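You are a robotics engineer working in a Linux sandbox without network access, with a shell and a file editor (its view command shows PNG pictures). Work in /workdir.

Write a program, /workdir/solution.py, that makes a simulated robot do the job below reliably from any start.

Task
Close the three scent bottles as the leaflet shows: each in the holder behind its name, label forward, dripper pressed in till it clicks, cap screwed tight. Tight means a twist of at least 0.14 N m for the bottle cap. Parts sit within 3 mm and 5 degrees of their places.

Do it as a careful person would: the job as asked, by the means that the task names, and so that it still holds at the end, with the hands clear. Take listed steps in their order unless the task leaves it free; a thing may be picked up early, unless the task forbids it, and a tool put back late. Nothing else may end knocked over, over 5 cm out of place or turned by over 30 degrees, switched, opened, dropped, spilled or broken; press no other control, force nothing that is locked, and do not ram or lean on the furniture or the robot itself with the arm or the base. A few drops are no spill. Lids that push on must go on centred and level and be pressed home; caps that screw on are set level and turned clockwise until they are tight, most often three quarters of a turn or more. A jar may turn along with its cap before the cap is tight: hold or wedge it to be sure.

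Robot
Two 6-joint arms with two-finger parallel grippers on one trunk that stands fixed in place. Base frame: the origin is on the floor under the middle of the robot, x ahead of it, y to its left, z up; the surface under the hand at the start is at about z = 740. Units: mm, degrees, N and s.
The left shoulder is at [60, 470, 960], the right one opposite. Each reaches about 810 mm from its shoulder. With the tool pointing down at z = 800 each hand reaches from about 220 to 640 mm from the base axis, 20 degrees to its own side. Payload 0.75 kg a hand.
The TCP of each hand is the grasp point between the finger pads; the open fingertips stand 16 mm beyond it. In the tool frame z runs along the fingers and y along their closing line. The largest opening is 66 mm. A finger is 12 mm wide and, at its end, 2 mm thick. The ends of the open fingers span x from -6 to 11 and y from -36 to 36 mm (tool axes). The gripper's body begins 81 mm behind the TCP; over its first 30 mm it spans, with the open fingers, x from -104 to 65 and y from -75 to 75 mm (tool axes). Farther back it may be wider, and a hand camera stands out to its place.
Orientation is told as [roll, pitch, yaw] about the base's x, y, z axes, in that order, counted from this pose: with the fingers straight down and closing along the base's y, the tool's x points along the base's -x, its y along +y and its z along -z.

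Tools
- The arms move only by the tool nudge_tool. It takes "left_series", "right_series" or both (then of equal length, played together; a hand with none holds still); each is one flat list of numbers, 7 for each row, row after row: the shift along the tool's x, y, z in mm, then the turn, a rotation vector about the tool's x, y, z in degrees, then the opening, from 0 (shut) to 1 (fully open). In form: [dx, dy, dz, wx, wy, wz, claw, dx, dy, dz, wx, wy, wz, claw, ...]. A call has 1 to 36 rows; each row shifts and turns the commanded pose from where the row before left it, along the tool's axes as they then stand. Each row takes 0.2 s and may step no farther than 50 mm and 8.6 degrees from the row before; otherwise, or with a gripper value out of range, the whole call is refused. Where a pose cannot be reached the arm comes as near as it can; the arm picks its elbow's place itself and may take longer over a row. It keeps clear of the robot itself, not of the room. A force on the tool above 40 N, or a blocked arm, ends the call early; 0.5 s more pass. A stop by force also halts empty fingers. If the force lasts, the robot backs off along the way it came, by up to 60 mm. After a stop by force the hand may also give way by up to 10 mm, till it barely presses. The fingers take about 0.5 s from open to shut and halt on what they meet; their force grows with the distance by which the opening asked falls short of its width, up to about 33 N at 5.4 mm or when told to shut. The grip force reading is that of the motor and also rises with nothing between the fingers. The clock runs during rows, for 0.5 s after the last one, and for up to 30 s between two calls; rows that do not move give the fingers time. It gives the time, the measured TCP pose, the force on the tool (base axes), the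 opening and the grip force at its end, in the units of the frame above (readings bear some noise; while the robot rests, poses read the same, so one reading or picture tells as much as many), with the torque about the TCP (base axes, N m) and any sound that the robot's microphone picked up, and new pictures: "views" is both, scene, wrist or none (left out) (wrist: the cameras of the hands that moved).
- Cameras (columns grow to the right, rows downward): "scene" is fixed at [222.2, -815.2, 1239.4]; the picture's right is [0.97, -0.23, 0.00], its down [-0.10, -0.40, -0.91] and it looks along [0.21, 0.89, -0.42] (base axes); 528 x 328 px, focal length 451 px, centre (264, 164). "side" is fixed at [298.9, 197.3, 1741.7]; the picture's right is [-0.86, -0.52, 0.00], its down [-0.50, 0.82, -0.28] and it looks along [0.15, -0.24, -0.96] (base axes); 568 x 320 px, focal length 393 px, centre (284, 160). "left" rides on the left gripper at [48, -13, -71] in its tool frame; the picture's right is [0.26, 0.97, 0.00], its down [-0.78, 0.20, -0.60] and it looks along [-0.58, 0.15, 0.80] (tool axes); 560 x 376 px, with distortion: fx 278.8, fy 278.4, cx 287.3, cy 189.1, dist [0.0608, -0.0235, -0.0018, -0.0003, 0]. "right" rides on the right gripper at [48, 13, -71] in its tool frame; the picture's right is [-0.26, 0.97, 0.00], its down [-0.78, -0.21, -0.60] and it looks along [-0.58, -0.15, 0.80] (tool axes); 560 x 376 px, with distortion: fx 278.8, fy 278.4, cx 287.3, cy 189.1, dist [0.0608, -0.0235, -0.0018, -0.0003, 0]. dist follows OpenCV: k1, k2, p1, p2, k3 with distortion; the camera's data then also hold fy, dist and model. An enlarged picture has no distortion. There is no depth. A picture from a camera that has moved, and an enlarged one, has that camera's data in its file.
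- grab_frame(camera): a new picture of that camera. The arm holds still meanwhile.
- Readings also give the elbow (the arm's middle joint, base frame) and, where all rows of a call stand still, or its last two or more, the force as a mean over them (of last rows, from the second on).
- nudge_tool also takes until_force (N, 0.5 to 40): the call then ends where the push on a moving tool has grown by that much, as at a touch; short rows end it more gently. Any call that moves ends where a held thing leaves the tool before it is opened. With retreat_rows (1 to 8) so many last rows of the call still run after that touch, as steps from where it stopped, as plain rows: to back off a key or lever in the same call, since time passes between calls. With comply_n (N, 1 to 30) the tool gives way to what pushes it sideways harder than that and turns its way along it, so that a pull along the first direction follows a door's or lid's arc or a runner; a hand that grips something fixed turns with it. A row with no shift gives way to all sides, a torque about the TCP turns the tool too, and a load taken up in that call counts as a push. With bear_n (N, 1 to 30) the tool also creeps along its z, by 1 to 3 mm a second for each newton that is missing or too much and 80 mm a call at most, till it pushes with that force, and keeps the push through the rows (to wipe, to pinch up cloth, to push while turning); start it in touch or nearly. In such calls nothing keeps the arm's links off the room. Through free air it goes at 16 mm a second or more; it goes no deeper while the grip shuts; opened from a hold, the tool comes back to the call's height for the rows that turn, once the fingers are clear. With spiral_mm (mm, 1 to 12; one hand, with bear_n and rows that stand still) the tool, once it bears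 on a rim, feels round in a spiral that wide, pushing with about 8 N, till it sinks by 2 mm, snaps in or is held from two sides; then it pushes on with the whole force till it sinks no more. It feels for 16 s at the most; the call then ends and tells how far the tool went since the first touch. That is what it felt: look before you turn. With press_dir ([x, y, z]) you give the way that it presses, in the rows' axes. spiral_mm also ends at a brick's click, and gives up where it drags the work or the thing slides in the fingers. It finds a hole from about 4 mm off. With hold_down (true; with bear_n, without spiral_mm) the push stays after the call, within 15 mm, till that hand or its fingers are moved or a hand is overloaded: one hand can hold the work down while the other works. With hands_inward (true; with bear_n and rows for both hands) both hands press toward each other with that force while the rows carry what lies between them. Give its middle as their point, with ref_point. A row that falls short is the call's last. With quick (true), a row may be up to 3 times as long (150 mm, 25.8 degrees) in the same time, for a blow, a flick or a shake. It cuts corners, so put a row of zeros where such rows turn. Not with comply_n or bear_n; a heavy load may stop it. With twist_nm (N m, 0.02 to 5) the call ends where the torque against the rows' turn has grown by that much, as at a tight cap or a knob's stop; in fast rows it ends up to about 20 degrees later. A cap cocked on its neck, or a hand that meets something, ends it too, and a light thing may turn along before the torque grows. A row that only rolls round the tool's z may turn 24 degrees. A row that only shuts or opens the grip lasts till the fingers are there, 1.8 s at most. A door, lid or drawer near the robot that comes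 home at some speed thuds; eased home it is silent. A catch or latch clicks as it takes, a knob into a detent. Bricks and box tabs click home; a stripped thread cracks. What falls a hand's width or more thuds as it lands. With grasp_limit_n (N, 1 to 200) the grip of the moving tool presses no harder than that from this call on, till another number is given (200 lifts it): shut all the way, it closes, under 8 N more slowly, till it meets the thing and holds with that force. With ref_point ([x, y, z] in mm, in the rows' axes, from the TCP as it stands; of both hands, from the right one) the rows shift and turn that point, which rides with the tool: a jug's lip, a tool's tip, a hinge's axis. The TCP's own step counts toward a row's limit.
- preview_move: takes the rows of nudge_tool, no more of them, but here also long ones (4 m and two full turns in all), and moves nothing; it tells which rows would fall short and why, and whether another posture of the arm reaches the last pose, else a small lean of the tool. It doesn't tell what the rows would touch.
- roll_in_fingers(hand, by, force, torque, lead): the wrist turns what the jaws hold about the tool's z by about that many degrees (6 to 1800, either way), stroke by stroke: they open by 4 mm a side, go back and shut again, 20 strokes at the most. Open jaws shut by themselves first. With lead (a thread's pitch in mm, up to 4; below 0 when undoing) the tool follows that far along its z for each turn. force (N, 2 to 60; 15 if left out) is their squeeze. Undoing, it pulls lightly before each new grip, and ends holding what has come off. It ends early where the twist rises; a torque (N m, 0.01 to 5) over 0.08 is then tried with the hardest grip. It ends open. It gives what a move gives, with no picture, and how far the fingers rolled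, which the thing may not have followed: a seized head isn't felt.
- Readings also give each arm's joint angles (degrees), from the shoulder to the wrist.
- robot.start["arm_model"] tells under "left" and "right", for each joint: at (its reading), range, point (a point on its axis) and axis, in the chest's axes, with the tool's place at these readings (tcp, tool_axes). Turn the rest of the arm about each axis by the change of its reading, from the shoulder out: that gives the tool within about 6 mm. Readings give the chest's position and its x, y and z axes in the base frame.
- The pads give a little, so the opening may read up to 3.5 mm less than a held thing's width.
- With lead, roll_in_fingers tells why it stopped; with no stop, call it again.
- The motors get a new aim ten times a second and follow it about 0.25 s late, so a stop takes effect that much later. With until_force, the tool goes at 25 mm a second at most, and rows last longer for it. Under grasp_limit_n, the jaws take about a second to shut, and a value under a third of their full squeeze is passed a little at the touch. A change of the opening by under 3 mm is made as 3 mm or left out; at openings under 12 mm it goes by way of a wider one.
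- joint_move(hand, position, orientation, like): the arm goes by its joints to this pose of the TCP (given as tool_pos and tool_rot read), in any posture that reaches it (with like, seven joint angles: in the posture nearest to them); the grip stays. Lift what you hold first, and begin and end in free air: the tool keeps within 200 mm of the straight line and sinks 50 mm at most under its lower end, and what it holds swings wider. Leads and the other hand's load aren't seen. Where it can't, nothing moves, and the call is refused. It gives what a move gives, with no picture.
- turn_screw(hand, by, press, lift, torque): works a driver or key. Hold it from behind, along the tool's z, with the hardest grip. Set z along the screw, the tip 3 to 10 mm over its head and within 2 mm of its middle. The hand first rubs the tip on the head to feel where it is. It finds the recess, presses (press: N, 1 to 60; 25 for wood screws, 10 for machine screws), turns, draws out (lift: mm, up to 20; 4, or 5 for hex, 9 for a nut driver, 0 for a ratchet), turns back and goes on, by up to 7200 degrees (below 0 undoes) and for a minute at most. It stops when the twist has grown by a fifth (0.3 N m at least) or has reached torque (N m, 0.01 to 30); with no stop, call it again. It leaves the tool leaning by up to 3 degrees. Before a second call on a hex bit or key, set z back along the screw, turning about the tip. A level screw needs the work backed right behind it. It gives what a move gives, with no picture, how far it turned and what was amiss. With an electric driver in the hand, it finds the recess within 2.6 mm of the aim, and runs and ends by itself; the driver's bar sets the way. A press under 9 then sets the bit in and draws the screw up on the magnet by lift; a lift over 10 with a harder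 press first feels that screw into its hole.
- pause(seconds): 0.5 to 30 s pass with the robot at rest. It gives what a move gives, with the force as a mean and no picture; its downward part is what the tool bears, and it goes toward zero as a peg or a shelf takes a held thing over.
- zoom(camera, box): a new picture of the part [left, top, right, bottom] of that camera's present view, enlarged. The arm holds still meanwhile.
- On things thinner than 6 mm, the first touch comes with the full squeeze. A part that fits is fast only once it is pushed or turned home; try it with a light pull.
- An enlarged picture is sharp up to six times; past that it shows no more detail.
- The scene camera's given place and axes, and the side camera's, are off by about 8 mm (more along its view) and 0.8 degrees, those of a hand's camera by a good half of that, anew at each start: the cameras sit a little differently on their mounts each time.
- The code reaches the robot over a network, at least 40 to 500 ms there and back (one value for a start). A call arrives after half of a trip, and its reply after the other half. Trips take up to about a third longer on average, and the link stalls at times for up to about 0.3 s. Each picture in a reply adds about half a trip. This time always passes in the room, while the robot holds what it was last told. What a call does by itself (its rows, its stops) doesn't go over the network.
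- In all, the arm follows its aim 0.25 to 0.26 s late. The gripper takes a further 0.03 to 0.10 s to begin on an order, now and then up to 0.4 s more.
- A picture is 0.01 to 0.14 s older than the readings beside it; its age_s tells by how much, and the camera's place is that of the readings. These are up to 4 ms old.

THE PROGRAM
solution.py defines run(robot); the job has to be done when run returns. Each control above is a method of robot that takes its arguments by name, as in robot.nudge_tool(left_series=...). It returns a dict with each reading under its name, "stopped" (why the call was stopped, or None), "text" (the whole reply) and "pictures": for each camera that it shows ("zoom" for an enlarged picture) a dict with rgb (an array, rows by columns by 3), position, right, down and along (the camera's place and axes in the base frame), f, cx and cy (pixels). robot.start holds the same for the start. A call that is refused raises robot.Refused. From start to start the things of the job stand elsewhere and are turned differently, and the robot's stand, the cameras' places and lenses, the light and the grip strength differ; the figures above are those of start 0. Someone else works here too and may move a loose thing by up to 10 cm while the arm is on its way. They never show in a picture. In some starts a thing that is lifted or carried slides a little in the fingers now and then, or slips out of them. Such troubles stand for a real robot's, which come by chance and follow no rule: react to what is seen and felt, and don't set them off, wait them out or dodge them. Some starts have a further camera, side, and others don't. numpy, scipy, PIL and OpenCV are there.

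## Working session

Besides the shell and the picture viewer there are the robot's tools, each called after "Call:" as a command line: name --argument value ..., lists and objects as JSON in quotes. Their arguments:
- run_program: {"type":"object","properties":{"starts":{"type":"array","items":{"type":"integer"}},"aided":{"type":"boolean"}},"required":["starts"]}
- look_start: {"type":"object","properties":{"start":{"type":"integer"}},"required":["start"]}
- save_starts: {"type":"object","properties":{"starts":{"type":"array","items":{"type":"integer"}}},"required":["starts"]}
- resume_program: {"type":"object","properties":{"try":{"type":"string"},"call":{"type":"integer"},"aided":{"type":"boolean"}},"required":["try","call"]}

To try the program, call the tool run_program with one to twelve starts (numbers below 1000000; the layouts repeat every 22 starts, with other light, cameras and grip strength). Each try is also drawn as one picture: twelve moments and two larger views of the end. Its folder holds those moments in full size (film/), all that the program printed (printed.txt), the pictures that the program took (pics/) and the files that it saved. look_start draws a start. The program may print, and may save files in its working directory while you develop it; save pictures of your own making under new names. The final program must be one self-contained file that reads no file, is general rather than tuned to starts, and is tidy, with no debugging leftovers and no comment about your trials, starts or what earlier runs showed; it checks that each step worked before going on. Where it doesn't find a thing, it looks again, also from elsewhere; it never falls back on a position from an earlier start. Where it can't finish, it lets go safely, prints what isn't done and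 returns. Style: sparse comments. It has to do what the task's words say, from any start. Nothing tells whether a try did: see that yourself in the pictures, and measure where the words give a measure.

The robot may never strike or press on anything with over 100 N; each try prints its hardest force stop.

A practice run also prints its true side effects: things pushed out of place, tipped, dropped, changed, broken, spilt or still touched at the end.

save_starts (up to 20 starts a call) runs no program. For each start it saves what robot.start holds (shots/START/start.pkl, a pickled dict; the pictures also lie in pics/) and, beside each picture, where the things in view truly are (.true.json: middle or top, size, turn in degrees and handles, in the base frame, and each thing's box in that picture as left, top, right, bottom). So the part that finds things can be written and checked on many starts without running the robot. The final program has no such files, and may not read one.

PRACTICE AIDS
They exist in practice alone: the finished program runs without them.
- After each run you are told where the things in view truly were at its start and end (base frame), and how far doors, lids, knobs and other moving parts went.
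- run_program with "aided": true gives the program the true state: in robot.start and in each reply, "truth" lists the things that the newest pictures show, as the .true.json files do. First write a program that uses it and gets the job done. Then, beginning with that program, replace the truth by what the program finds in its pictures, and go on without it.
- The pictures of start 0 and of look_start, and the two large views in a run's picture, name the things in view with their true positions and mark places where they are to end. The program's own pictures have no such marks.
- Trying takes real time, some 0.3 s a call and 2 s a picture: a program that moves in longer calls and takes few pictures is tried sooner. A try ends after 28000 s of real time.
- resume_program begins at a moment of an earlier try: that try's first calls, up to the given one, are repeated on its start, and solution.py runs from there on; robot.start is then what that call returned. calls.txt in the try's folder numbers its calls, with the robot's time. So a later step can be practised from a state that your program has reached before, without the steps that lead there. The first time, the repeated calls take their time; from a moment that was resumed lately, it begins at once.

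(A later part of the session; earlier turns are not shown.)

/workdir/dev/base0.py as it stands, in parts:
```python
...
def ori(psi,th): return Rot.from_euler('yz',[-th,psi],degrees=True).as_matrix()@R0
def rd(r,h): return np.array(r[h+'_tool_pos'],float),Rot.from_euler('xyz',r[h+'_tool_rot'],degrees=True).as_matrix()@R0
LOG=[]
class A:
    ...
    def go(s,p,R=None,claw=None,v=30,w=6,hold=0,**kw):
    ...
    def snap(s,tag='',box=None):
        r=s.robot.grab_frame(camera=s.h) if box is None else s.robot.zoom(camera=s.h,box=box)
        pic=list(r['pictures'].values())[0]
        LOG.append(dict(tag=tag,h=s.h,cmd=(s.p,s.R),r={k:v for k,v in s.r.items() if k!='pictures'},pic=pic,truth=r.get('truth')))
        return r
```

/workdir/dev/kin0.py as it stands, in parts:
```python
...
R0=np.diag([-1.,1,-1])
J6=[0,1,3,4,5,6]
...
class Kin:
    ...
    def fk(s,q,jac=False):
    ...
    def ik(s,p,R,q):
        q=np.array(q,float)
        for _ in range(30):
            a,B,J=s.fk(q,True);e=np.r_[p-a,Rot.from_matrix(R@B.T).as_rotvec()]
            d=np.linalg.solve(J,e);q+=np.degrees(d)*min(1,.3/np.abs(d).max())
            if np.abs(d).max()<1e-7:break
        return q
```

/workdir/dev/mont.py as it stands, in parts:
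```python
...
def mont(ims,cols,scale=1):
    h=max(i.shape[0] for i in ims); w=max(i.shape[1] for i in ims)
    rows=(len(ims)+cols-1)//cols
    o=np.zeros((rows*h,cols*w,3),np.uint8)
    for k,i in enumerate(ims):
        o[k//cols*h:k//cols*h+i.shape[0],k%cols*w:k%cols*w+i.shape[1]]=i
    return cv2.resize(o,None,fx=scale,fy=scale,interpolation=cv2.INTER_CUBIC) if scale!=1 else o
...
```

View /workdir/dev/m.png

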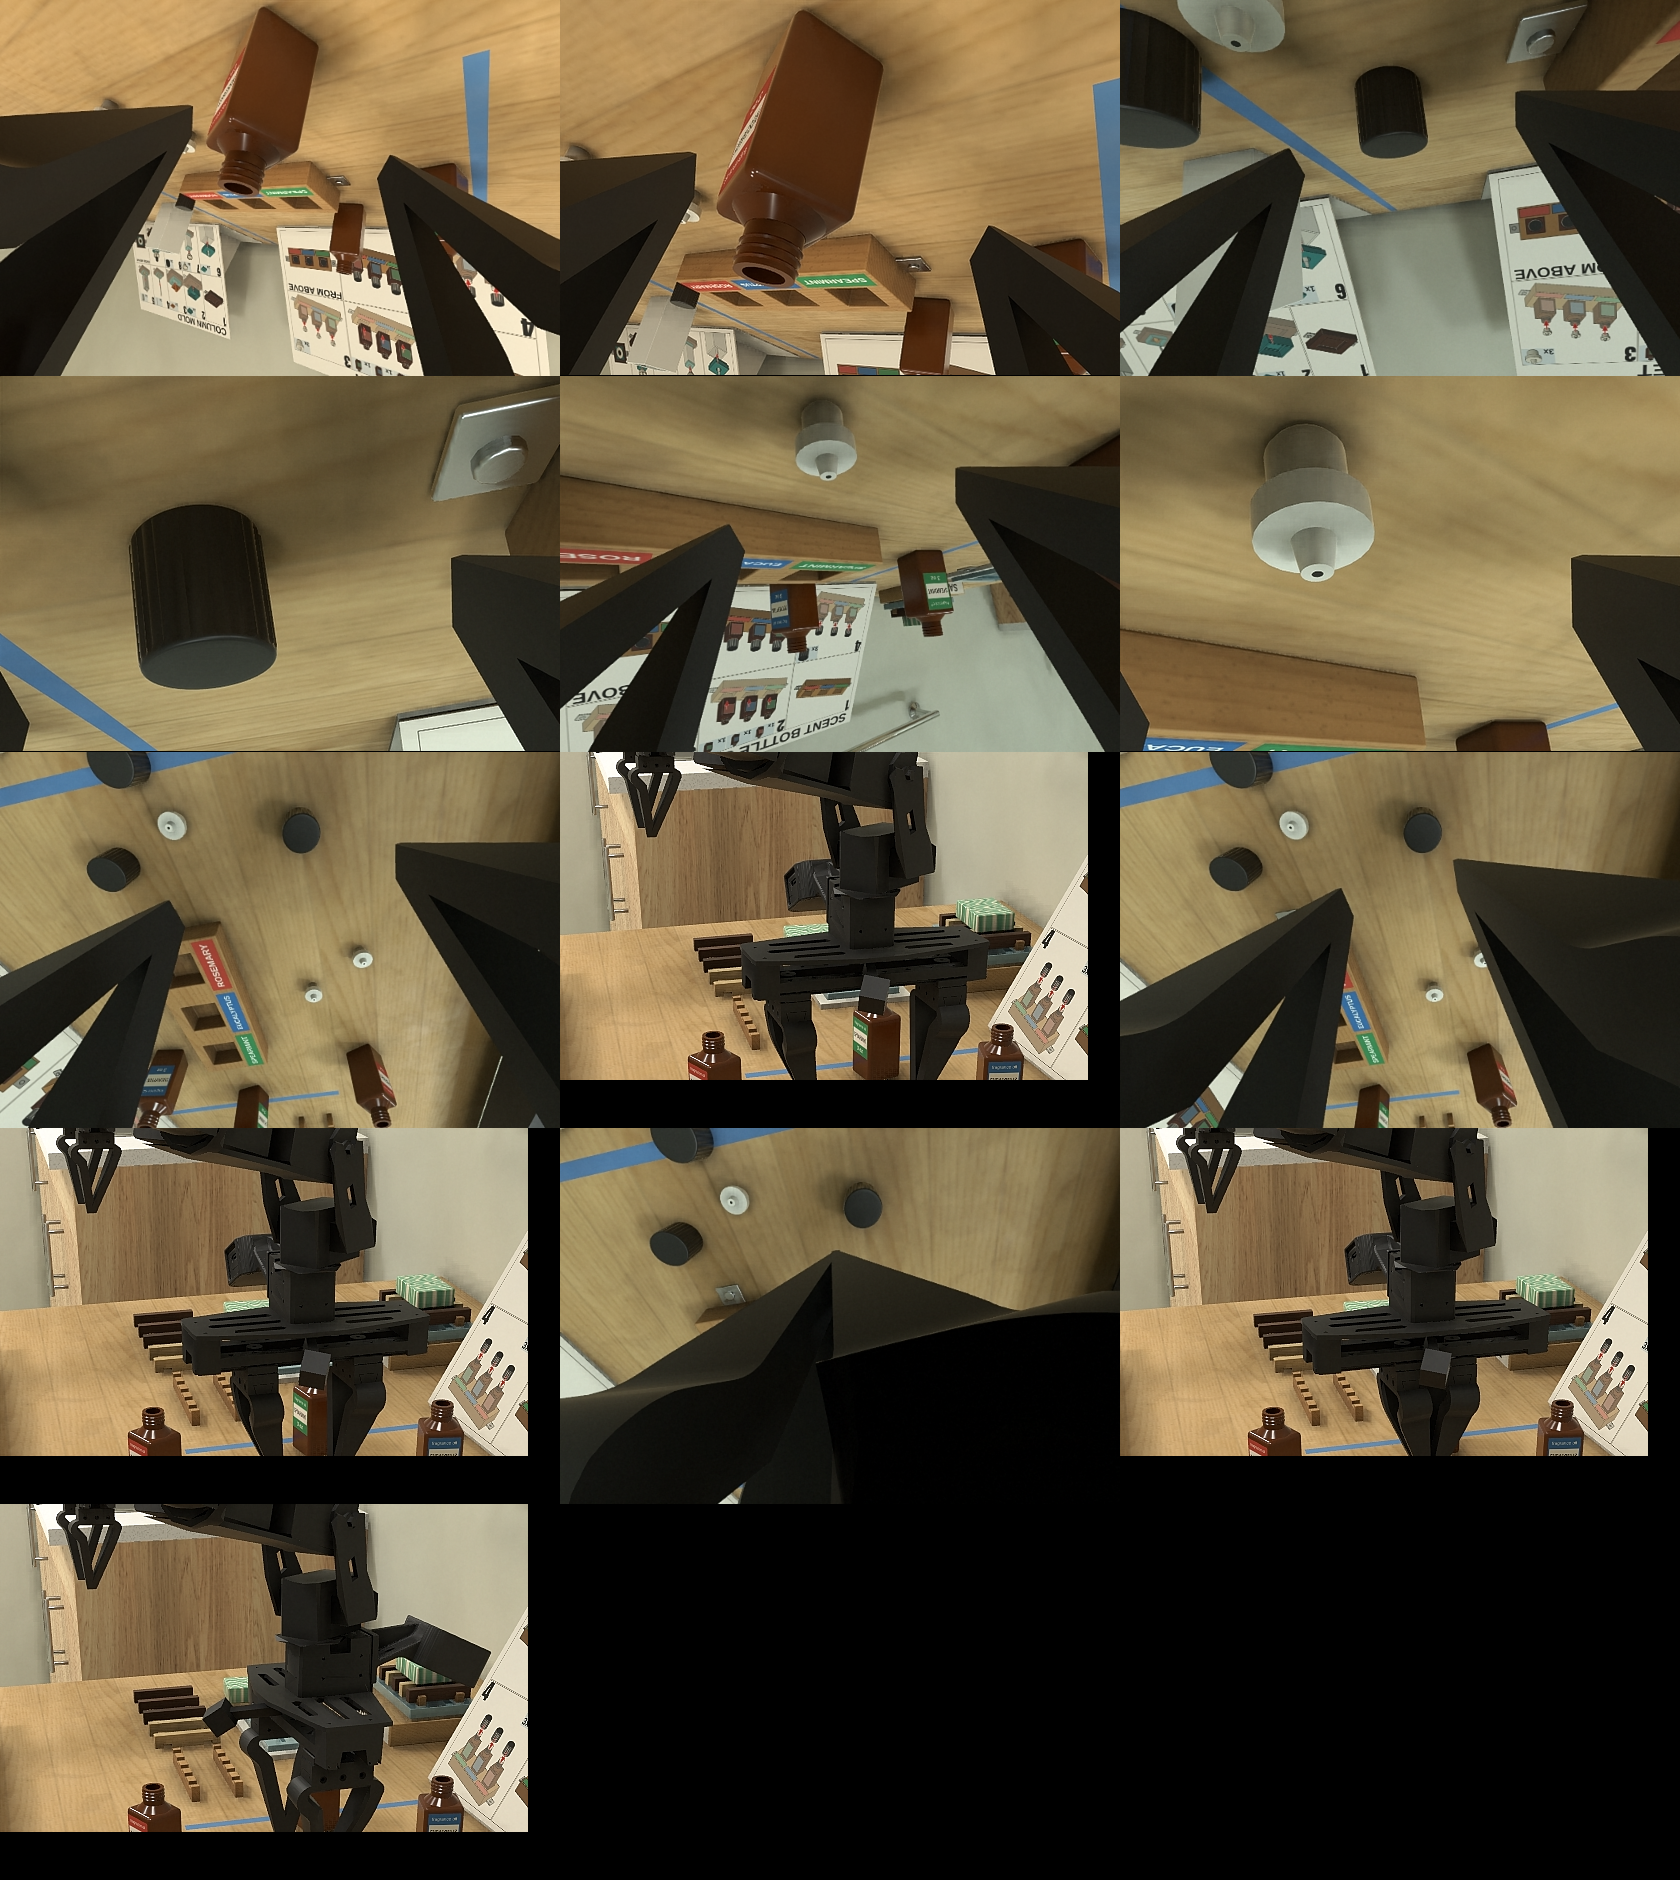

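```bash
cd /workdir; python3 - <<E
import pickle,numpy as np,sys,cv2,glob
L,D=pickle.load(open('runs/004_start0/log.pkl','rb'))
np.set_printoptions(precision=2,suppress=True,linewidth=250)
for s in D[54:81]+D[108:122]: print(s[1],s[2]-D[26][2],s[3]-D[26][2],s[4],s[5])
E
```

```text
2 [0. 0. 1. 0. 0. 0.] [-0.01  1.53  0.12  0.5   0.35 -0.27] [9.1, -8.5, -1.2] [-0.05, 0.06, 0.04]
2 [0. 0. 2. 0. 0. 0.] [-0.01  1.59  1.26  0.59  0.15 -0.24] [9.2, -8.3, -1.7] [-0.1, -0.17, 0.01]
2 [0. 0. 3. 0. 0. 0.] [-0.01  1.53  1.71  0.72  0.66 -0.33] [9.9, -9.2, -0.2] [-0.22, -0.15, 0.02]
2 [0. 0. 4. 0. 0. 0.] [ 0.    1.47  3.06  0.5   0.56 -0.25] [10.5, -10.4, -0.2] [0.14, 0.06, -0.02]
2 [0.   0.   4.25 0.   0.   0.  ] [ 0.    1.49  3.6   0.45  0.41 -0.13] [11.4, -11.8, -0.7] [0.23, 0.15, -0.01]
2 [0.  0.  4.5 0.  0.  0. ] [-0.02  1.44  3.89  0.38  0.27 -0.19] [12.1, -10.2, -1.0] [0.05, 0.07, -0.04]
2 [0.  0.  4.5 0.  0.  0. ] [-0.03  1.39  4.05  0.44  0.17 -0.33] [11.2, -10.0, -0.7] [0.02, 0.09, 0.01]
2 [0. 0. 4. 0. 0. 0.] [-0.03  1.38  4.04  0.44  0.18 -0.33] [1.8, -1.7, -3.5] [0.03, 0.06, 0.0]
2 [0.  0.  3.5 0.  0.  0. ] [ 0.    1.37  3.59  0.59  0.15 -0.23] [0.4, -0.4, -3.0] [-0.04, -0.1, 0.02]
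2 [0. 0. 3. 0. 0. 0.] [ 0.01  1.33  3.53  0.36  0.35 -0.15] [-3.6, 3.5, -3.9] [-0.01, 0.11, -0.04]
2 [0.  0.  2.5 0.  0.  0. ] [-0.03  1.29  2.63  0.74  0.49 -0.36] [0.2, -0.9, -2.9] [0.22, 0.15, 0.01]
2 [0. 0. 2. 0. 0. 0.] [-0.06  1.3   2.06  0.68  0.44 -0.43] [-5.4, 4.4, -3.9] [-0.21, -0.18, 0.01]
2 [0.  0.  1.5 0.  0.  0. ] [-0.07  1.31  1.48  0.6   0.51 -0.48] [-5.4, 5.5, -4.3] [-0.15, -0.07, 0.02]
2 [0. 0. 1. 0. 0. 0.] [-0.08  1.29  1.09  0.4   0.42 -0.43] [-5.9, 5.3, -3.7] [0.01, 0.0, 0.02]
2 [0.  0.  0.5 0.  0.  0. ] [-0.05  1.24  1.    0.67  0.06 -0.43] [-2.6, 2.6, -3.8] [0.13, 0.13, 0.0]
2 [0. 0. 0. 0. 0. 0.] [-0.03  1.22  0.4   0.44  0.18 -0.33] [-5.3, 5.3, -4.2] [-0.11, -0.09, 0.01]
2 [ 0.  0. -1.  0.  0.  0.] [-0.06  1.25 -0.69  0.61  0.24 -0.48] [-6.1, 5.5, -3.7] [-0.02, 0.03, -0.05]
2 [ 0.  0. -2.  0.  0.  0.] [-0.04  1.23 -1.66  0.66  0.23 -0.41] [-5.1, 4.7, -4.3] [0.02, 0.09, 0.01]
2 [ 0.   0.  -1.5  0.   0.   0. ] [-0.07  1.23 -1.79  0.68  0.36 -0.45] [-1.4, 1.1, -2.5] [-0.22, -0.15, 0.02]
2 [ 0.  0. -1.  0.  0.  0.] [-0.08  1.23 -1.72  0.69  0.19 -0.47] [10.4, -9.3, 1.3] [0.13, 0.25, 0.02]
2 [ 0.   0.  -0.5  0.   0.   0. ] [-0.08  1.14 -0.87  0.48  0.03 -0.41] [6.3, -6.2, -0.8] [-0.1, -0.03, 0.02]
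2 [0. 0. 0. 0. 0. 0.] [-0.05  1.19 -0.22  0.46  0.13 -0.36] [1.6, -0.9, -1.7] [-0.09, -0.18, -0.01]
2 [0.  0.  0.5 0.  0.  0. ] [-0.1   1.14  0.01  0.7   0.35 -0.5 ] [-0.5, -1.5, -2.2] [-0.1, -0.18, 0.01]
2 [0. 0. 1. 0. 0. 0.] [-0.06  1.13  0.22  0.75  0.34 -0.4 ] [9.8, -9.2, 0.0] [0.04, -0.03, 0.04]
2 [0.  0.  1.5 0.  0.  0. ] [-0.11  1.1   0.72  0.64  0.29 -0.54] [8.3, -7.7, 1.1] [-0.05, 0.05, 0.05]
2 [0. 0. 2. 0. 0. 0.] [-0.08  1.15  1.66  0.7   0.09 -0.47] [8.7, -9.0, -0.9] [0.0, -0.08, -0.01]
2 [0. 0. 0. 0. 0. 0.] [-0.11  1.05  0.23  0.71  0.22 -0.51] [-6.6, 5.8, -4.5] [-0.19, -0.21, -0.01]
4 [0. 0. 0. 0. 1. 0.] [-0.02  0.82 -0.17  0.36  0.94 -0.36] [2.0, -1.5, -1.9] [-0.17, -0.14, 0.0]
4 [0. 0. 0. 0. 2. 0.] [-0.04  0.77 -0.07  0.37  1.9  -0.37] [2.9, -1.7, -1.3] [-0.21, -0.12, 0.0]
4 [0. 0. 0. 0. 3. 0.] [-0.02  0.77 -0.04  0.35  2.77 -0.34] [2.3, -1.5, -1.4] [-0.17, -0.22, -0.04]
4 [0. 0. 0. 0. 4. 0.] [-0.03  0.74 -0.02  0.76  3.98 -0.43] [0.6, -1.8, -1.3] [-0.23, -0.14, 0.0]
4 [0.   0.   0.   0.   4.25 0.  ] [-0.04  0.71  0.    0.77  3.99 -0.44] [2.8, -1.3, -1.2] [-0.16, -0.11, 0.04]
4 [0.  0.  0.  0.  4.5 0. ] [-0.01  0.8  -0.17  0.33  4.57 -0.31] [-3.5, 2.6, -1.6] [-0.2, -0.14, 0.02]
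4 [0.  0.  0.  0.  4.5 0. ] [-0.02  0.81 -0.22  0.33  4.61 -0.32] [-2.9, 2.5, -2.4] [-0.19, -0.17, 0.0]
4 [0. 0. 0. 0. 4. 0.] [-0.03  0.7  -0.04  0.63  4.34 -0.34] [-5.6, 4.2, -1.6] [-0.02, 0.04, 0.0]
4 [0.  0.  0.  0.  3.5 0. ] [-0.03  0.74 -0.16  0.55  3.82 -0.39] [4.5, -3.4, -0.5] [0.24, 0.19, -0.01]
4 [0. 0. 0. 0. 3. 0.] [-0.02  0.67 -0.28  0.55  3.71 -0.38] [-8.8, 9.4, -2.8] [-0.11, -0.19, 0.01]
4 [0.  0.  0.  0.  2.5 0. ] [-0.04  0.71 -0.38  0.72  3.07 -0.33] [4.3, -2.7, 0.3] [0.15, 0.21, 0.01]
4 [0. 0. 0. 0. 2. 0.] [-0.06  0.75 -0.49  0.37  2.75 -0.39] [-0.7, 0.8, -0.4] [0.14, 0.2, -0.04]
4 [0.  0.  0.  0.  1.5 0. ] [-0.03  0.77 -0.54  0.5   2.27 -0.28] [4.9, -4.4, 0.2] [0.2, 0.19, -0.01]
4 [0. 0. 0. 0. 1. 0.] [-0.03  0.77 -0.43  0.51  1.26 -0.29] [8.7, -9.7, 1.4] [0.22, 0.16, -0.04]
```

```bash
cd /workdir
cat > dev/vis0.py <<'E'
import numpy as np,cv2
from scipy.spatial.transform import Rotation as Rot
def rv(v): return Rot.from_rotvec(v).as_matrix()
class View:
    def __init__(s,p):
        s.p=p;s.rgb=p['rgb'];s.R=Rot.from_matrix(np.array([p['right'],p['down'],p['along']]).T).as_matrix();s.t=np.array(p['position'],float)
        s.f=np.array([p['f'],p.get('fy',p['f'])]);s.c=np.array([p['cx'],p['cy']]);s.dist=p.get('dist')
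    def proj(s,P,R=None,t=None):
        R=s.R if R is None else R;t=s.t if t is None else t
        Q=(P-t)@R;z=np.maximum(Q[...,2],1e-3);x=Q[...,0]/z;y=Q[...,1]/z
        if s.dist is not None:
            k1,k2,p1,p2,_=s.dist;r2=np.minimum(x*x+y*y,2.2);g=1+k1*r2+k2*r2*r2
            x,y=x*g+2*p1*x*y+p2*(r2+2*x*x),y*g+p1*(r2+2*y*y)+2*p2*x*y
        return np.stack([x,y],-1)*s.f+s.c
    def ray(s,uv):
        uv=np.array(uv,float).reshape(-1,1,2)
        K=np.array([[s.f[0],0,s.c[0]],[0,s.f[1],s.c[1]],[0,0,1]])
        xy=cv2.undistortPoints(uv,K,s.dist)[:,0]
        return np.c_[xy,np.ones(len(xy))]@s.R.T
    def hit(s,uv,z):
        d=s.ray(uv);return s.t+d*((z-s.t[2])/d[:,2:])
    def ortho(s,z,x0,x1,y0,y1,k):
        X,Y=np.meshgrid(np.arange(x1,x0,-1/k),np.arange(y1,y0,-1/k),indexing='ij')
        uv=s.proj(np.stack([X,Y,np.full_like(X,z)],-1)).astype('f4')
        return cv2.remap(s.rgb,uv[...,0],uv[...,1],cv2.INTER_CUBIC)
def loadpic(f):
    import json
    p=json.load(open(f[:-4]+'.json'));p['rgb']=cv2.imread(f)[...,::-1].copy()
    return {k:(np.array(v) if isinstance(v,list) else v) for k,v in p.items()}
E
python3 - <<'E'
import sys;sys.path.insert(0,'dev')
from vis0 import *;from mont import mont
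a=View(loadpic('runs/002_start0/pics/010_zoom.png'));b=View(loadpic('runs/002_start0/pics/006_zoom.png'))
ims=[]
for v in (a,b):
    im=v.ortho(768,470,600,-170,120,4)[...,::-1].copy()
    for x in range(470,600,10): cv2.line(im,(0,(600-x)*4),(8 if x%50 else 30,(600-x)*4),(0,0,255))
    for y in range(-170,120,10): cv2.line(im,((120-y)*4,0),((120-y)*4,8 if y%50 else 30),(0,0,255))
    ims.append(im)
cv2.imwrite('dev/m.png',mont(ims,1))
E
```

```text
(no output)
```

View /workdir/dev/m.png

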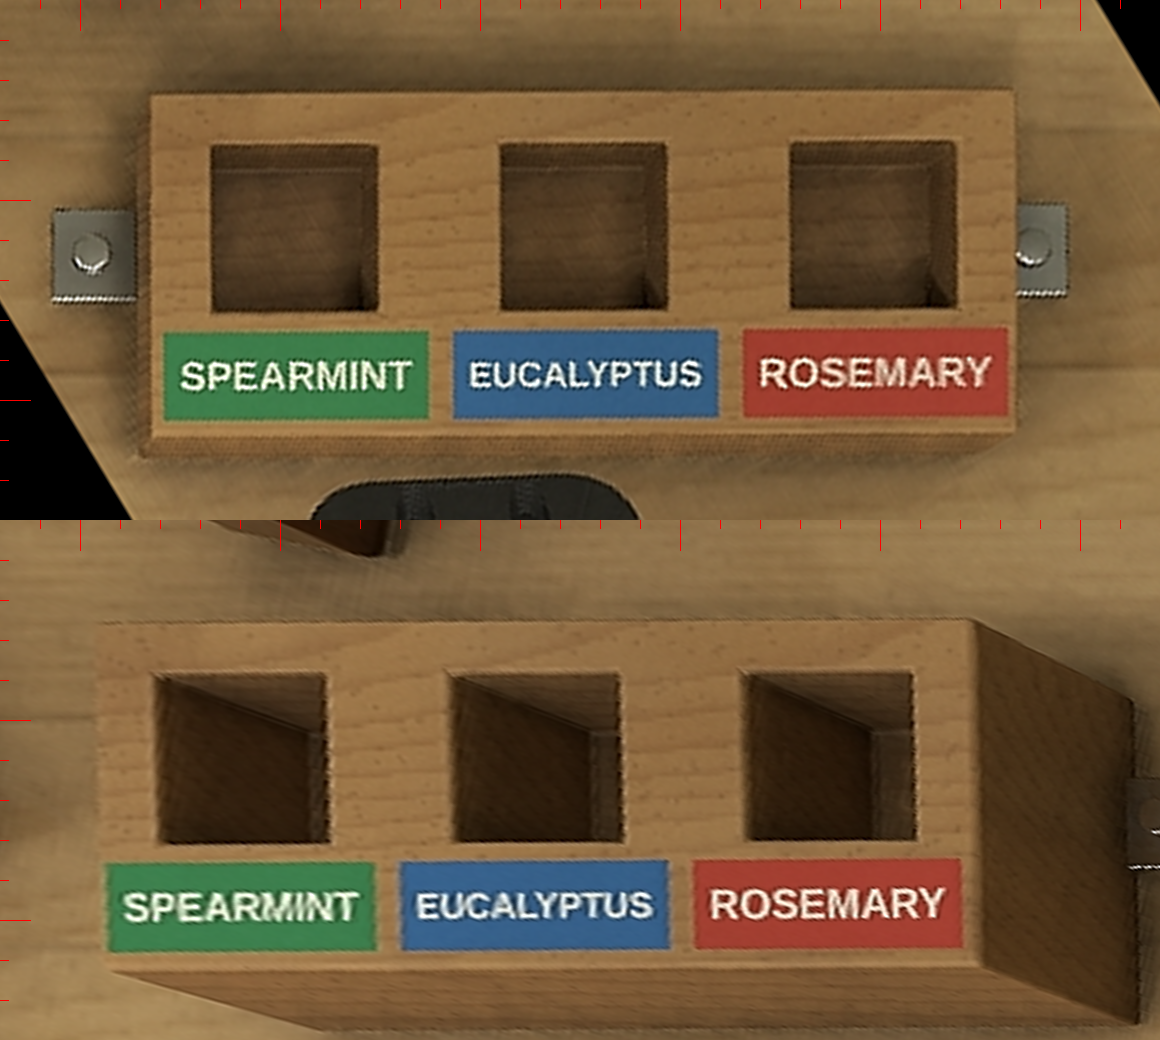

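```bash
cd /workdir; cat > dev/pnp0.py <<'E'
import sys;sys.path.insert(0,'dev')
from vis0 import *;from mont import mont;import pickle
from scipy.optimize import least_squares
from scipy import ndimage as ndi
def rect(cx,cy,hx,hy,z=0,step=4):
    P=[];N=[]
    for sx,sy in((1,0),(-1,0),(0,1),(0,-1)):
        L=hy if sx else hx
        for u in np.linspace(-L+2.5,L-2.5,int(2*L/step)):
            P.append([cx+sx*hx+(0 if sx else u),cy+sy*hy+(u if sx else 0),z]);N.append([sx,sy,0])
    return np.array(P),np.array(N,float)
def feats(rgb):
    f=cv2.GaussianBlur(rgb.astype('f4'),(0,0),.7);r,g,b=f[...,0],f[...,1],f[...,2];m=cv2.GaussianBlur(f.mean(2),(0,0),6)+20
    return [(g-r)/m,(b-r)/m,(r-g*1.2)/m,-(r+g)/2/m]
def model(d=(72,41.5,37,11,33)):
    P=[];N=[];K=[]
    for k in range(3):
        a,b=rect(-d[2],(1-k)*d[0],d[3],d[4]);P+=[a];N+=[b];K+=[k]*len(a)
        a,b=rect(0,(1-k)*d[0],d[1]/2,d[1]/2);P+=[a];N+=[b];K+=[3]*len(a)
    return np.vstack(P),np.vstack(N),np.array(K)
def init(v,H):
    im=v.ortho(768,380,680,-200,150,.5).astype('f4');s=im.sum(2)+30;r,g,b=im[...,0]/s,im[...,1]/s,im[...,2]/s
    M=[(g-r>.05)&(g-b>.05),(b-r>.1),(r-g>.22)&(g-b<.09)]
    best=(0,)
    for a in range(-8,9,2):
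      for sc in (.92,1,1.08):
        S=0
        for k in range(3):
            T=np.zeros((41,141),'f4');c=np.array([70+(k-1)*36*sc*np.cos(np.radians(a)),20+(k-1)*36*sc*np.sin(np.radians(a))])
            cv2.fillPoly(T,[np.int32(cv2.boxPoints((tuple(c),(33*sc,11*sc),a)).round())],1)
            S=S+cv2.filter2D(M[k].astype('f4'),-1,T-0.3*cv2.dilate(T,np.ones((7,7))),borderType=0)
        if S.max()>best[0]: best=(S.max(),a,sc,np.unravel_index(S.argmax(),S.shape))
    _,a,sc,(i,j)=best
    c=np.array([680-2*i,150-2*j,768.]);Q=rv([0,0,np.radians(a)])
    return Q@v.R,H+[-37,0,0]+Q@(v.t-c)/sc
def measure(v,F,dark,P,N,K,R,t,rad):
    uv=v.proj(P,R,t);T=v.proj(P+np.cross(N,[0,0,1.])*.5,R,t)-uv;T/=np.linalg.norm(T,axis=1)[:,None];n=T[:,::-1]*[1,-1]
    n*=np.sign(((v.proj(P+N*.5,R,t)-uv)*n).sum(1))[:,None]
    s=np.arange(-rad-1,rad+1.01,.5)
    G=(uv[:,None,None]+s[None,:,None,None]*n[:,None,None]+np.array([-1,0,1])[None,None,:,None]*T[:,None,None]).astype('f4')
    sh=G.shape[:3];gx=G[...,0].reshape(len(P),-1);gy=G[...,1].reshape(len(P),-1)
    pr=np.stack([cv2.remap(f,gx,gy,cv2.INTER_LINEAR).reshape(sh).mean(2) for f in F])[K,np.arange(len(P))]
    bad=cv2.remap(dark,gx,gy,cv2.INTER_LINEAR,borderValue=1).max(1)>.5
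    g=pr[:,:-2]-pr[:,2:];i=np.clip(g.argmax(1),1,g.shape[1]-2);a=np.arange(len(P))
    y0,y1,y2=g[a,i-1],g[a,i],g[a,i+1];off=s[i+1]+.5*np.clip(.5*(y0-y2)/np.minimum(y0-2*y1+y2,-1e-6),-1,1)
    ok=(~bad)&(y1>.05)&(y1>=y0)&(y1>=y2)
    return uv+off[:,None]*n,n,ok
def pnp(v,H,dark):
    R,t=init(v,H);F=feats(v.rgb);P,N,K=model();P=P+H
    for rad in (8,6,4,3,2,2):
        m,n,ok=measure(v,F,dark,P,N,K,R,t,rad)
        f=lambda x:((v.proj(P[ok],rv(x[:3])@R,H+x[3:]*100+rv(x[:3])@(t-H))-m[ok])*n[ok]).sum(1)
        o=least_squares(f,np.zeros(6),loss='cauchy',f_scale=rad/6);x=o.x
        R,t=rv(x[:3])@R,H+x[3:]*100+rv(x[:3])@(t-H)
    return R,t,m,n,ok,np.median(np.abs(o.fun))
if __name__=='__main__':
    np.set_printoptions(precision=2,suppress=True,linewidth=200)
    L=pickle.load(open('runs/003_start0/log.pkl','rb'));H=np.array([545,-25,768.]);O=[];ims=[]
    dk={h:cv2.dilate((np.max([e['pic']['rgb'].max(2) for e in L if e['h']==h],0)<95).astype('f4'),np.ones((3,3))) for h in('left','right')}
    for e in L:
        v=View(e['pic']);R,t,m,n,ok,res=pnp(v,H,dk[e['h']]);O.append((v,R,t,m,n,ok,e))
        print(e['h'],ok.sum(),round(res,2),t-v.t,np.degrees(Rot.from_matrix(R@v.R.T).as_rotvec()))
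    pickle.dump(O,open('dev/pnp.pkl','wb'))
    def f(x):
        P,N,K=model((72,*x[:4]));P=P+H
        return np.concatenate([((v.proj(P[ok],rv(x[4+6*i:7+6*i])@R,t+x[7+6*i:10+6*i])-m[ok])*n[ok]).sum(1) for i,(v,R,t,m,n,ok,e) in enumerate(O)])
    o=least_squares(f,np.r_[41.5,37,11.01,33.01,np.zeros(6*len(O))],loss='cauchy',f_scale=.3,x_scale='jac',max_nfev=12) if 0 else None
    P,N,K=model();P=P+H
    for k in range(4):
        for d in ((1,0),(-1,0),(0,1),(0,-1)):
            E=[]
            for v,R,t,m,n,ok,e in O:
                sel=ok&(K==k)&(N[:,0]==d[0])&(N[:,1]==d[1])
                if sel.any():
                    u=v.proj(P[sel],R,t);E+=list(((m[sel]-u)*n[sel]).sum(1)/((v.proj(P[sel]+N[sel],R,t)-u)*n[sel]).sum(1))
            print(k,d,np.percentile(E,[25,50,75]))
E
python3 dev/pnp0.py
```

```text
left 118 0.09 [ 8.87  8.47 -3.43] [-1.6   2.74  2.64]
left 156 0.12 [10.61  9.15 -3.01] [-1.59  2.56  2.01]
left 223 0.11 [ 7.96  6.17 -5.23] [-1.92  2.47  3.61]
left 170 0.1 [12.27  8.79 -5.81] [-1.48  2.9   3.81]
left 202 0.11 [10.69  9.27 -3.52] [-1.64  2.8   2.1 ]
left 172 0.12 [ 9.85  6.62 -5.53] [-2.02  2.58  4.66]
left 200 0.1 [ 6.9   6.28 -5.64] [-2.04  2.49  3.5 ]
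left 246 0.13 [ 4.58  5.08 -4.62] [-2.63  2.07  4.03]
left 170 0.11 [15.9  10.46 -8.09] [-1.16  2.72  4.22]
left 243 0.11 [ 7.32  4.7  -8.44] [-1.78  2.3   4.53]
left 207 0.1 [12.38  9.68 -3.95] [-1.36  3.04  1.86]
left 246 0.1 [ 1.89  6.92 -3.54] [-2.75  1.71  2.9 ]
left 105 0.08 [10.35  9.52 -3.72] [-1.75  3.04  3.37]
right 144 0.1 [ 11.82   2.   -16.81] [-1.9  -1.93  2.88]
right 195 0.11 [ 12.23   4.01 -15.55] [-1.9  -1.87  2.87]
right 246 0.11 [ 14.62  10.47 -13.8 ] [-2.28 -1.71  3.4 ]
right 204 0.14 [ 17.63   3.3  -11.68] [-2.28 -2.19  2.95]
right 221 0.1 [ 10.41   1.68 -15.64] [-2.01 -1.8   1.96]
right 230 0.12 [ 16.23  13.55 -11.29] [-2.59 -1.91  3.72]
right 217 0.11 [ 13.32  11.57 -12.21] [-2.5  -1.8   2.95]
right 246 0.11 [  9.04  18.09 -10.81] [-2.41 -1.52  3.9 ]
right 234 0.12 [18.43  2.62 -9.18] [-2.19 -2.43  2.54]
right 246 0.1 [ 15.71  10.38 -15.2 ] [-2.34 -1.62  3.76]
right 232 0.1 [  9.97  -2.08 -15.41] [-1.88 -1.97  1.8 ]
right 246 0.08 [ 4.72 18.3  -8.94] [-2.73 -1.25  3.06]
right 143 0.1 [ 12.96   2.68 -17.02] [-2.1  -1.94  2.96]
0 (1, 0) [0.07 0.15 0.24]
0 (-1, 0) [-0.06 -0.01  0.06]
0 (0, 1) [-0.22 -0.12 -0.04]
0 (0, -1) [-0.14 -0.06  0.01]
1 (1, 0) [0.15 0.23 0.35]
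1 (-1, 0) [0.01 0.05 0.12]
1 (0, 1) [-0.09 -0.02  0.04]
1 (0, -1) [-0.04  0.03  0.12]
2 (1, 0) [0.15 0.28 0.44]
2 (-1, 0) [-0.01  0.04  0.11]
2 (0, 1) [-0.07  0.01  0.15]
2 (0, -1) [-0.01  0.08  0.25]
3 (1, 0) [-0.1  -0.01  0.1 ]
3 (-1, 0) [0.4  0.57 0.7 ]
3 (0, 1) [-0.05  0.05  0.16]
3 (0, -1) [-0.08  0.01  0.14]
```

```bash
cd /workdir; cat > dev/fit0.py <<'E'
import sys;sys.path.insert(0,'dev')
from vis0 import *;from kin0 import *;import pickle
from scipy.optimize import least_squares
np.set_printoptions(precision=2,suppress=True,linewidth=200)
O=pickle.load(open('dev/pnp.pkl','rb'));st=pickle.load(open('shots/0/start.pkl','rb'))
def grav(k,q):
    p,R,J=k.fk(q,True);ax=J[3:].T
    w=p-200*R[:,2];S=k.pt[1]
    Rq=rv(k.ax[0]*np.radians(q[0]-k.at[0]))@rv(k.ax[1]*np.radians(q[1]-k.at[1]));e=S+Rq@(k.pt[2]-S)
    ms=[(.8,(S+2*e)/3,2),(.8,(e+w)/2,3),(.8,w+R@[-8,0,85],6)]
    o=[S,S,e,e,w,w];tau=np.zeros(6)
    for m,c,n in ms:
        for j in range(n): tau[j]+=np.cross((c-o[j])/1000,[0,0,-9.81*m])@ax[j]
    return tau
for h in('left','right'):
    k=Kin(st,h);v0=View(st['pictures'][h]);Rc=k.R0.T@v0.R;tc=k.R0.T@(v0.t-k.p0);print(h,tc,Rc.T.round(4))
    D=[]
    for v,R,t,m,n,ok,e in O:
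        if e['h']!=h: continue
        Rt=v.R@Rc.T;q=k.ik(v.t-Rt@tc,Rt,np.array(e['r'][h+'_joint angles'])[J6]);D.append((q,grav(k,q),R,t))
    def res(x,use):
        x=x*use;r=[]
        for q,g,R,t in D:
            p,Q=k.fk(q+x[:6]+x[6:12]*g+x[24:30]*np.tanh(g/.05));B=rv(np.radians(x[18:21]))
            p=B@(p-k.pt[1])+k.pt[1]+x[21:24];Q=B@Q
            C=Q@Rc@rv(np.radians(x[12:15]));c=p+Q@(tc+x[15:18])
            H=np.array([545,-25,768.]);r+=[*(C.T@(H-c)-R.T@(H-t)),*np.degrees(Rot.from_matrix(C@R.T).as_rotvec())*3]
        return np.r_[r,x*np.r_[[.15]*6,[.3]*6,[.5]*3,[.08]*3,[.3]*3,[.02]*3,[.4]*6]]
    for name,idx in(('off',[*range(6),*range(12,18),21,22,23,20]),('off+sag',[*range(18),21,22,23,20]),('+base',range(24)),('+backlash',[*range(18),21,22,23,20,*range(24,30)]),('all',range(30))):
        use=np.zeros(30);use[list(idx)]=1
        o=least_squares(res,np.zeros(30),args=(use,));r=o.fun[:-30].reshape(-1,6);x=o.x*use
        print(name,'rms',r.std(0)/[1,1,1,3,3,3],'\n   dq',x[:6],'sag',x[6:12],'he',x[12:18],'base',x[18:24],'bl',x[24:])
    print(np.c_[r/[1,1,1,3,3,3],[d[1] for d in D]])
E
python3 dev/fit0.py
```

```text
left [ 48.46 -12.91 -71.62] [[ 0.26  0.97 -0.  ]
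 [-0.77  0.2  -0.6 ]
 [-0.58  0.15  0.8 ]]
off rms [0.46 0.39 0.64 0.15 0.14 0.09] 
   dq [-1.05 -0.88  0.06  3.56  1.01  1.31] sag [ 0. -0.  0. -0. -0. -0.] he [-0.13  0.43  0.21 -1.64 -1.13  5.47] base [-0.    0.    0.26  6.66  6.91 -8.59] bl [0. 0. 0. 0. 0. 0.]
off+sag rms [0.45 0.37 0.64 0.14 0.15 0.09] 
   dq [-1.04 -1.    0.12  3.55  1.01  1.31] sag [ 0.    0.01 -0.    0.19  0.19 -0.08] he [-0.15  0.42  0.21 -1.63 -1.06  5.98] base [ 0.    0.    0.26  6.72  6.71 -8.3 ] bl [-0.  0.  0. -0. -0.  0.]
+base rms [0.32 0.24 0.43 0.09 0.1  0.1 ] 
   dq [-0.98  0.05 -0.22  3.72  1.04  1.41] sag [-0.    0.01  0.08  0.37 -0.19 -0.01] he [ 0.28  0.3   0.09 -2.78 -0.32  3.14] base [ -0.49  -1.25   0.25   6.68   6.87 -11.95] bl [-0.  0.  0.  0.  0.  0.]
+backlash rms [0.39 0.4  0.62 0.12 0.14 0.09] 
   dq [-1.01 -0.79 -0.14  3.52  1.06  1.35] sag [-0.    0.    0.06 -0.07  0.74 -0.02] he [-0.14  0.44  0.22 -1.89 -1.11  6.23] base [-0.   -0.    0.25  6.57  7.33 -7.75] bl [-0.   -0.11 -0.02  0.06 -0.2  -0.2 ]
all rms [0.33 0.23 0.43 0.09 0.1  0.1 ] 
   dq [-0.97 -0.13 -0.24  3.72  1.08  1.42] sag [ 0.    0.01  0.1   0.19 -0.06 -0.  ] he [ 0.26  0.29  0.09 -2.73 -0.36  3.25] base [ -0.33  -1.1    0.24   6.74   6.98 -11.74] bl [ 0.   -0.02 -0.03  0.01 -0.07 -0.03]
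[[ 0.27 -0.    0.17 -0.11  0.04 -0.02  0.    8.41  3.57  0.05  0.04 -0.  ]
 [ 0.28  0.16  0.31 -0.03  0.1  -0.16  0.    9.69  3.5   0.04  0.05  0.  ]
 [-0.02 -0.02  0.32  0.1   0.07  0.05  0.    8.02  3.57  0.02  0.16 -0.  ]
 [ 0.33 -0.1   0.17 -0.07  0.01 -0.03  0.    8.55  3.59  0.25  0.12  0.  ]
 [ 0.36 -0.45  0.02 -0.07  0.02 -0.12  0.    9.62  3.54  0.12  0.1   0.  ]
 [-0.19 -0.37 -0.16  0.04 -0.15  0.05  0.    6.78  3.41  0.07  0.35 -0.01]
 [-0.26 -0.06  0.12  0.03  0.15  0.    0.    8.16  3.71  0.07  0.23 -0.01]
 [-0.27  0.07 -0.19  0.05 -0.03 -0.07  0.    7.24  3.47 -0.15  0.23 -0.01]
 [-0.15 -0.08  0.25  0.01  0.05 -0.02  0.    9.06  3.46  0.39 -0.01  0.  ]
 [-0.17  0.29  0.87  0.06 -0.06  0.17  0.    4.6   3.29  0.06  0.22 -0.01]
 [-0.76  0.07 -0.36 -0.09 -0.07  0.02  0.    9.52  3.47  0.18  0.08  0.  ]
 [ 0.16  0.44 -0.7  -0.1   0.09 -0.07  0.    8.31  3.67 -0.18  0.15 -0.01]
 [ 0.41  0.05 -0.8   0.19 -0.21  0.21  0.    7.63  3.54  0.12  0.08 -0.  ]]
right [ 48.67  13.42 -70.69] [[-0.26  0.97 -0.  ]
 [-0.77 -0.21 -0.6 ]
 [-0.58 -0.15  0.8 ]]
off rms [0.31 0.43 0.44 0.13 0.1  0.08] 
   dq [ 0.49 -0.38 -1.03 -2.56  1.71 -1.93] sag [ 0.  0. -0.  0. -0. -0.] he [-0.07  0.12 -0.17 -9.02 -1.02 11.29] base [  0.    -0.     0.12   4.51   6.69 -12.2 ] bl [0. 0. 0. 0. 0. 0.]
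off+sag rms [0.22 0.36 0.41 0.14 0.1  0.07] 
   dq [ 0.5   0.06 -0.04 -2.55  1.57 -1.91] sag [-0.   -0.02 -0.34  0.08  0.35 -0.03] he [-0.11  0.11 -0.18 -9.08 -0.8  12.94] base [ 0.    0.    0.12  3.65  5.6  -8.88] bl [ 0.  0.  0. -0. -0. -0.]
+base rms [0.3  0.19 0.32 0.07 0.08 0.06] 
   dq [ 0.5  -0.69 -0.19 -2.37  1.74 -1.89] sag [ 0.   -0.02 -0.3  -0.7  -0.12 -0.04] he [-0.01  0.31 -0.01 -9.14 -1.41 11.12] base [ -0.81   0.18   0.13   3.99   6.1  -11.07] bl [0. 0. 0. 0. 0. 0.]
+backlash rms [0.21 0.35 0.41 0.14 0.1  0.07] 
   dq [ 0.49 -0.01  0.02 -2.54  1.55 -1.92] sag [ 0.   -0.01 -0.35  0.13  0.22 -0.02] he [-0.11  0.11 -0.18 -9.05 -0.84 12.75] base [-0.    0.    0.12  3.72  5.79 -9.37] bl [-0.   -0.    0.   -0.02  0.08 -0.26]
all rms [0.28 0.19 0.32 0.07 0.08 0.06] 
   dq [ 0.5  -0.59 -0.11 -2.37  1.74 -1.91] sag [ 0.   -0.01 -0.31 -0.54 -0.25 -0.04] he [ 0.03  0.3  -0.02 -9.13 -1.43 10.87] base [ -0.73   0.09   0.12   4.07   6.26 -11.82] bl [ 0.   -0.08 -0.01 -0.04  0.05 -0.39]
[[ 0.03  0.04  0.11 -0.09  0.08  0.01  0.    7.77  3.56  0.05  0.04  0.  ]
 [ 0.28  0.26 -0.37 -0.08  0.06 -0.03  0.    8.96  3.57  0.04  0.05  0.  ]
 [ 0.11  0.11 -0.21  0.01  0.    0.01  0.    7.45  3.5   0.02  0.16 -0.  ]
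 [-0.1  -0.31  0.01 -0.01 -0.15 -0.12  0.    7.91  3.51  0.23  0.12  0.  ]
 [-0.32 -0.16 -0.17 -0.    0.    0.08  0.    9.55  3.49  0.07  0.06 -0.  ]
 [ 0.14  0.03 -0.18 -0.07 -0.01 -0.05  0.    6.64  3.46 -0.01  0.34 -0.  ]
 [ 0.22 -0.28 -0.21  0.04 -0.02  0.04  0.    8.13  3.69  0.01  0.2  -0.  ]
 [ 0.17 -0.06 -0.09  0.04  0.05  0.04  0.    7.39  3.46 -0.2   0.15 -0.  ]
 [ 0.24  0.28  0.48  0.11 -0.09 -0.02  0.    8.5   3.44  0.34  0.01  0.  ]
 [ 0.39  0.06  0.23 -0.12  0.12 -0.1   0.    4.53  3.38 -0.    0.19 -0.  ]
 [-0.37 -0.24 -0.1  -0.04 -0.01  0.02  0.    9.39  3.45  0.13  0.05  0.  ]
 [-0.62  0.23 -0.22  0.11 -0.14  0.04  0.    8.61  3.62 -0.21  0.09 -0.  ]
 [-0.16  0.04  0.81  0.1   0.11  0.07  0.    7.65  3.52  0.07  0.04 -0.  ]]
```

```bash
cd /workdir
cat dev/kin0.py dev/base0.py - > solution.py <<'E'
def run(robot):
    np.set_printoptions(precision=2,suppress=True,linewidth=200)
    L,Rr=A(robot,'left'),A(robot,'right')
    Rr.go([330,-380,1000],ori(0,0))
    k=Kin(robot.start,'left');D={}
    L.go([450,120,900],ori(-43,30))
    def test(name,n,dz,**kw):
        o=[]
        for i in range(n):
            r=L.go(L.p+[0,0,dz if i<n/2 else -dz],**kw);q=k.ik(L.p,L.R,k.at)
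            o.append(np.r_[q-k.ik(*rd(r,'left'),q),rd(r,'left')[0]-L.p])
        D[name]=np.array(o)
    for i in range(8): L.go(L.p+[0,0,(-1)**i*(8-i)*2])
    test('zero',10,0);test('0.01',12,-.01);test('0.1',12,-.1);test('0.4',16,-.4);test('1',16,-1)
    test('1slow',12,-1,v=.2);test('1until',12,-1,until_force=35);test('1hold',12,-1,hold=4);test('1quick',12,-1,quick=True)
    for a,p in((L,[400,250,900]),(Rr,[400,-200,900])):
        a.go(p,ori(0,0))
        for c in (1,.8,.6,.45,.3,.15,1):
            a.go(a.p,claw=c,hold=4);a.snap('f');a.snap('fz',[130,40,450,255])
    Rr.go([400,-230,920],ori(104,0))
    robot.zoom(camera='scene',box=[190,20,350,200])
    Rr.go([400,-230,920],ori(14,0))
    robot.zoom(camera='scene',box=[190,20,350,200])
    L.go([400,180,900],ori(-80,80))
    Rr.go([400,-120,930],ori(0,0),claw=.45);L.snap('other')
    Rr.go([400,-120,930],ori(90,0));L.snap('other')
    pickle.dump((LOG,D),open('log.pkl','wb'))
E
sed -i 's/L.go(\[400,180,900\],ori(-80,80))/L.go([400,180,960],ori(-45,20));L.go([400,100,960],ori(-85,45))/; s/\[400,-120,930\]/[400,-130,930]/g' solution.py
```

```text
(no output)
```

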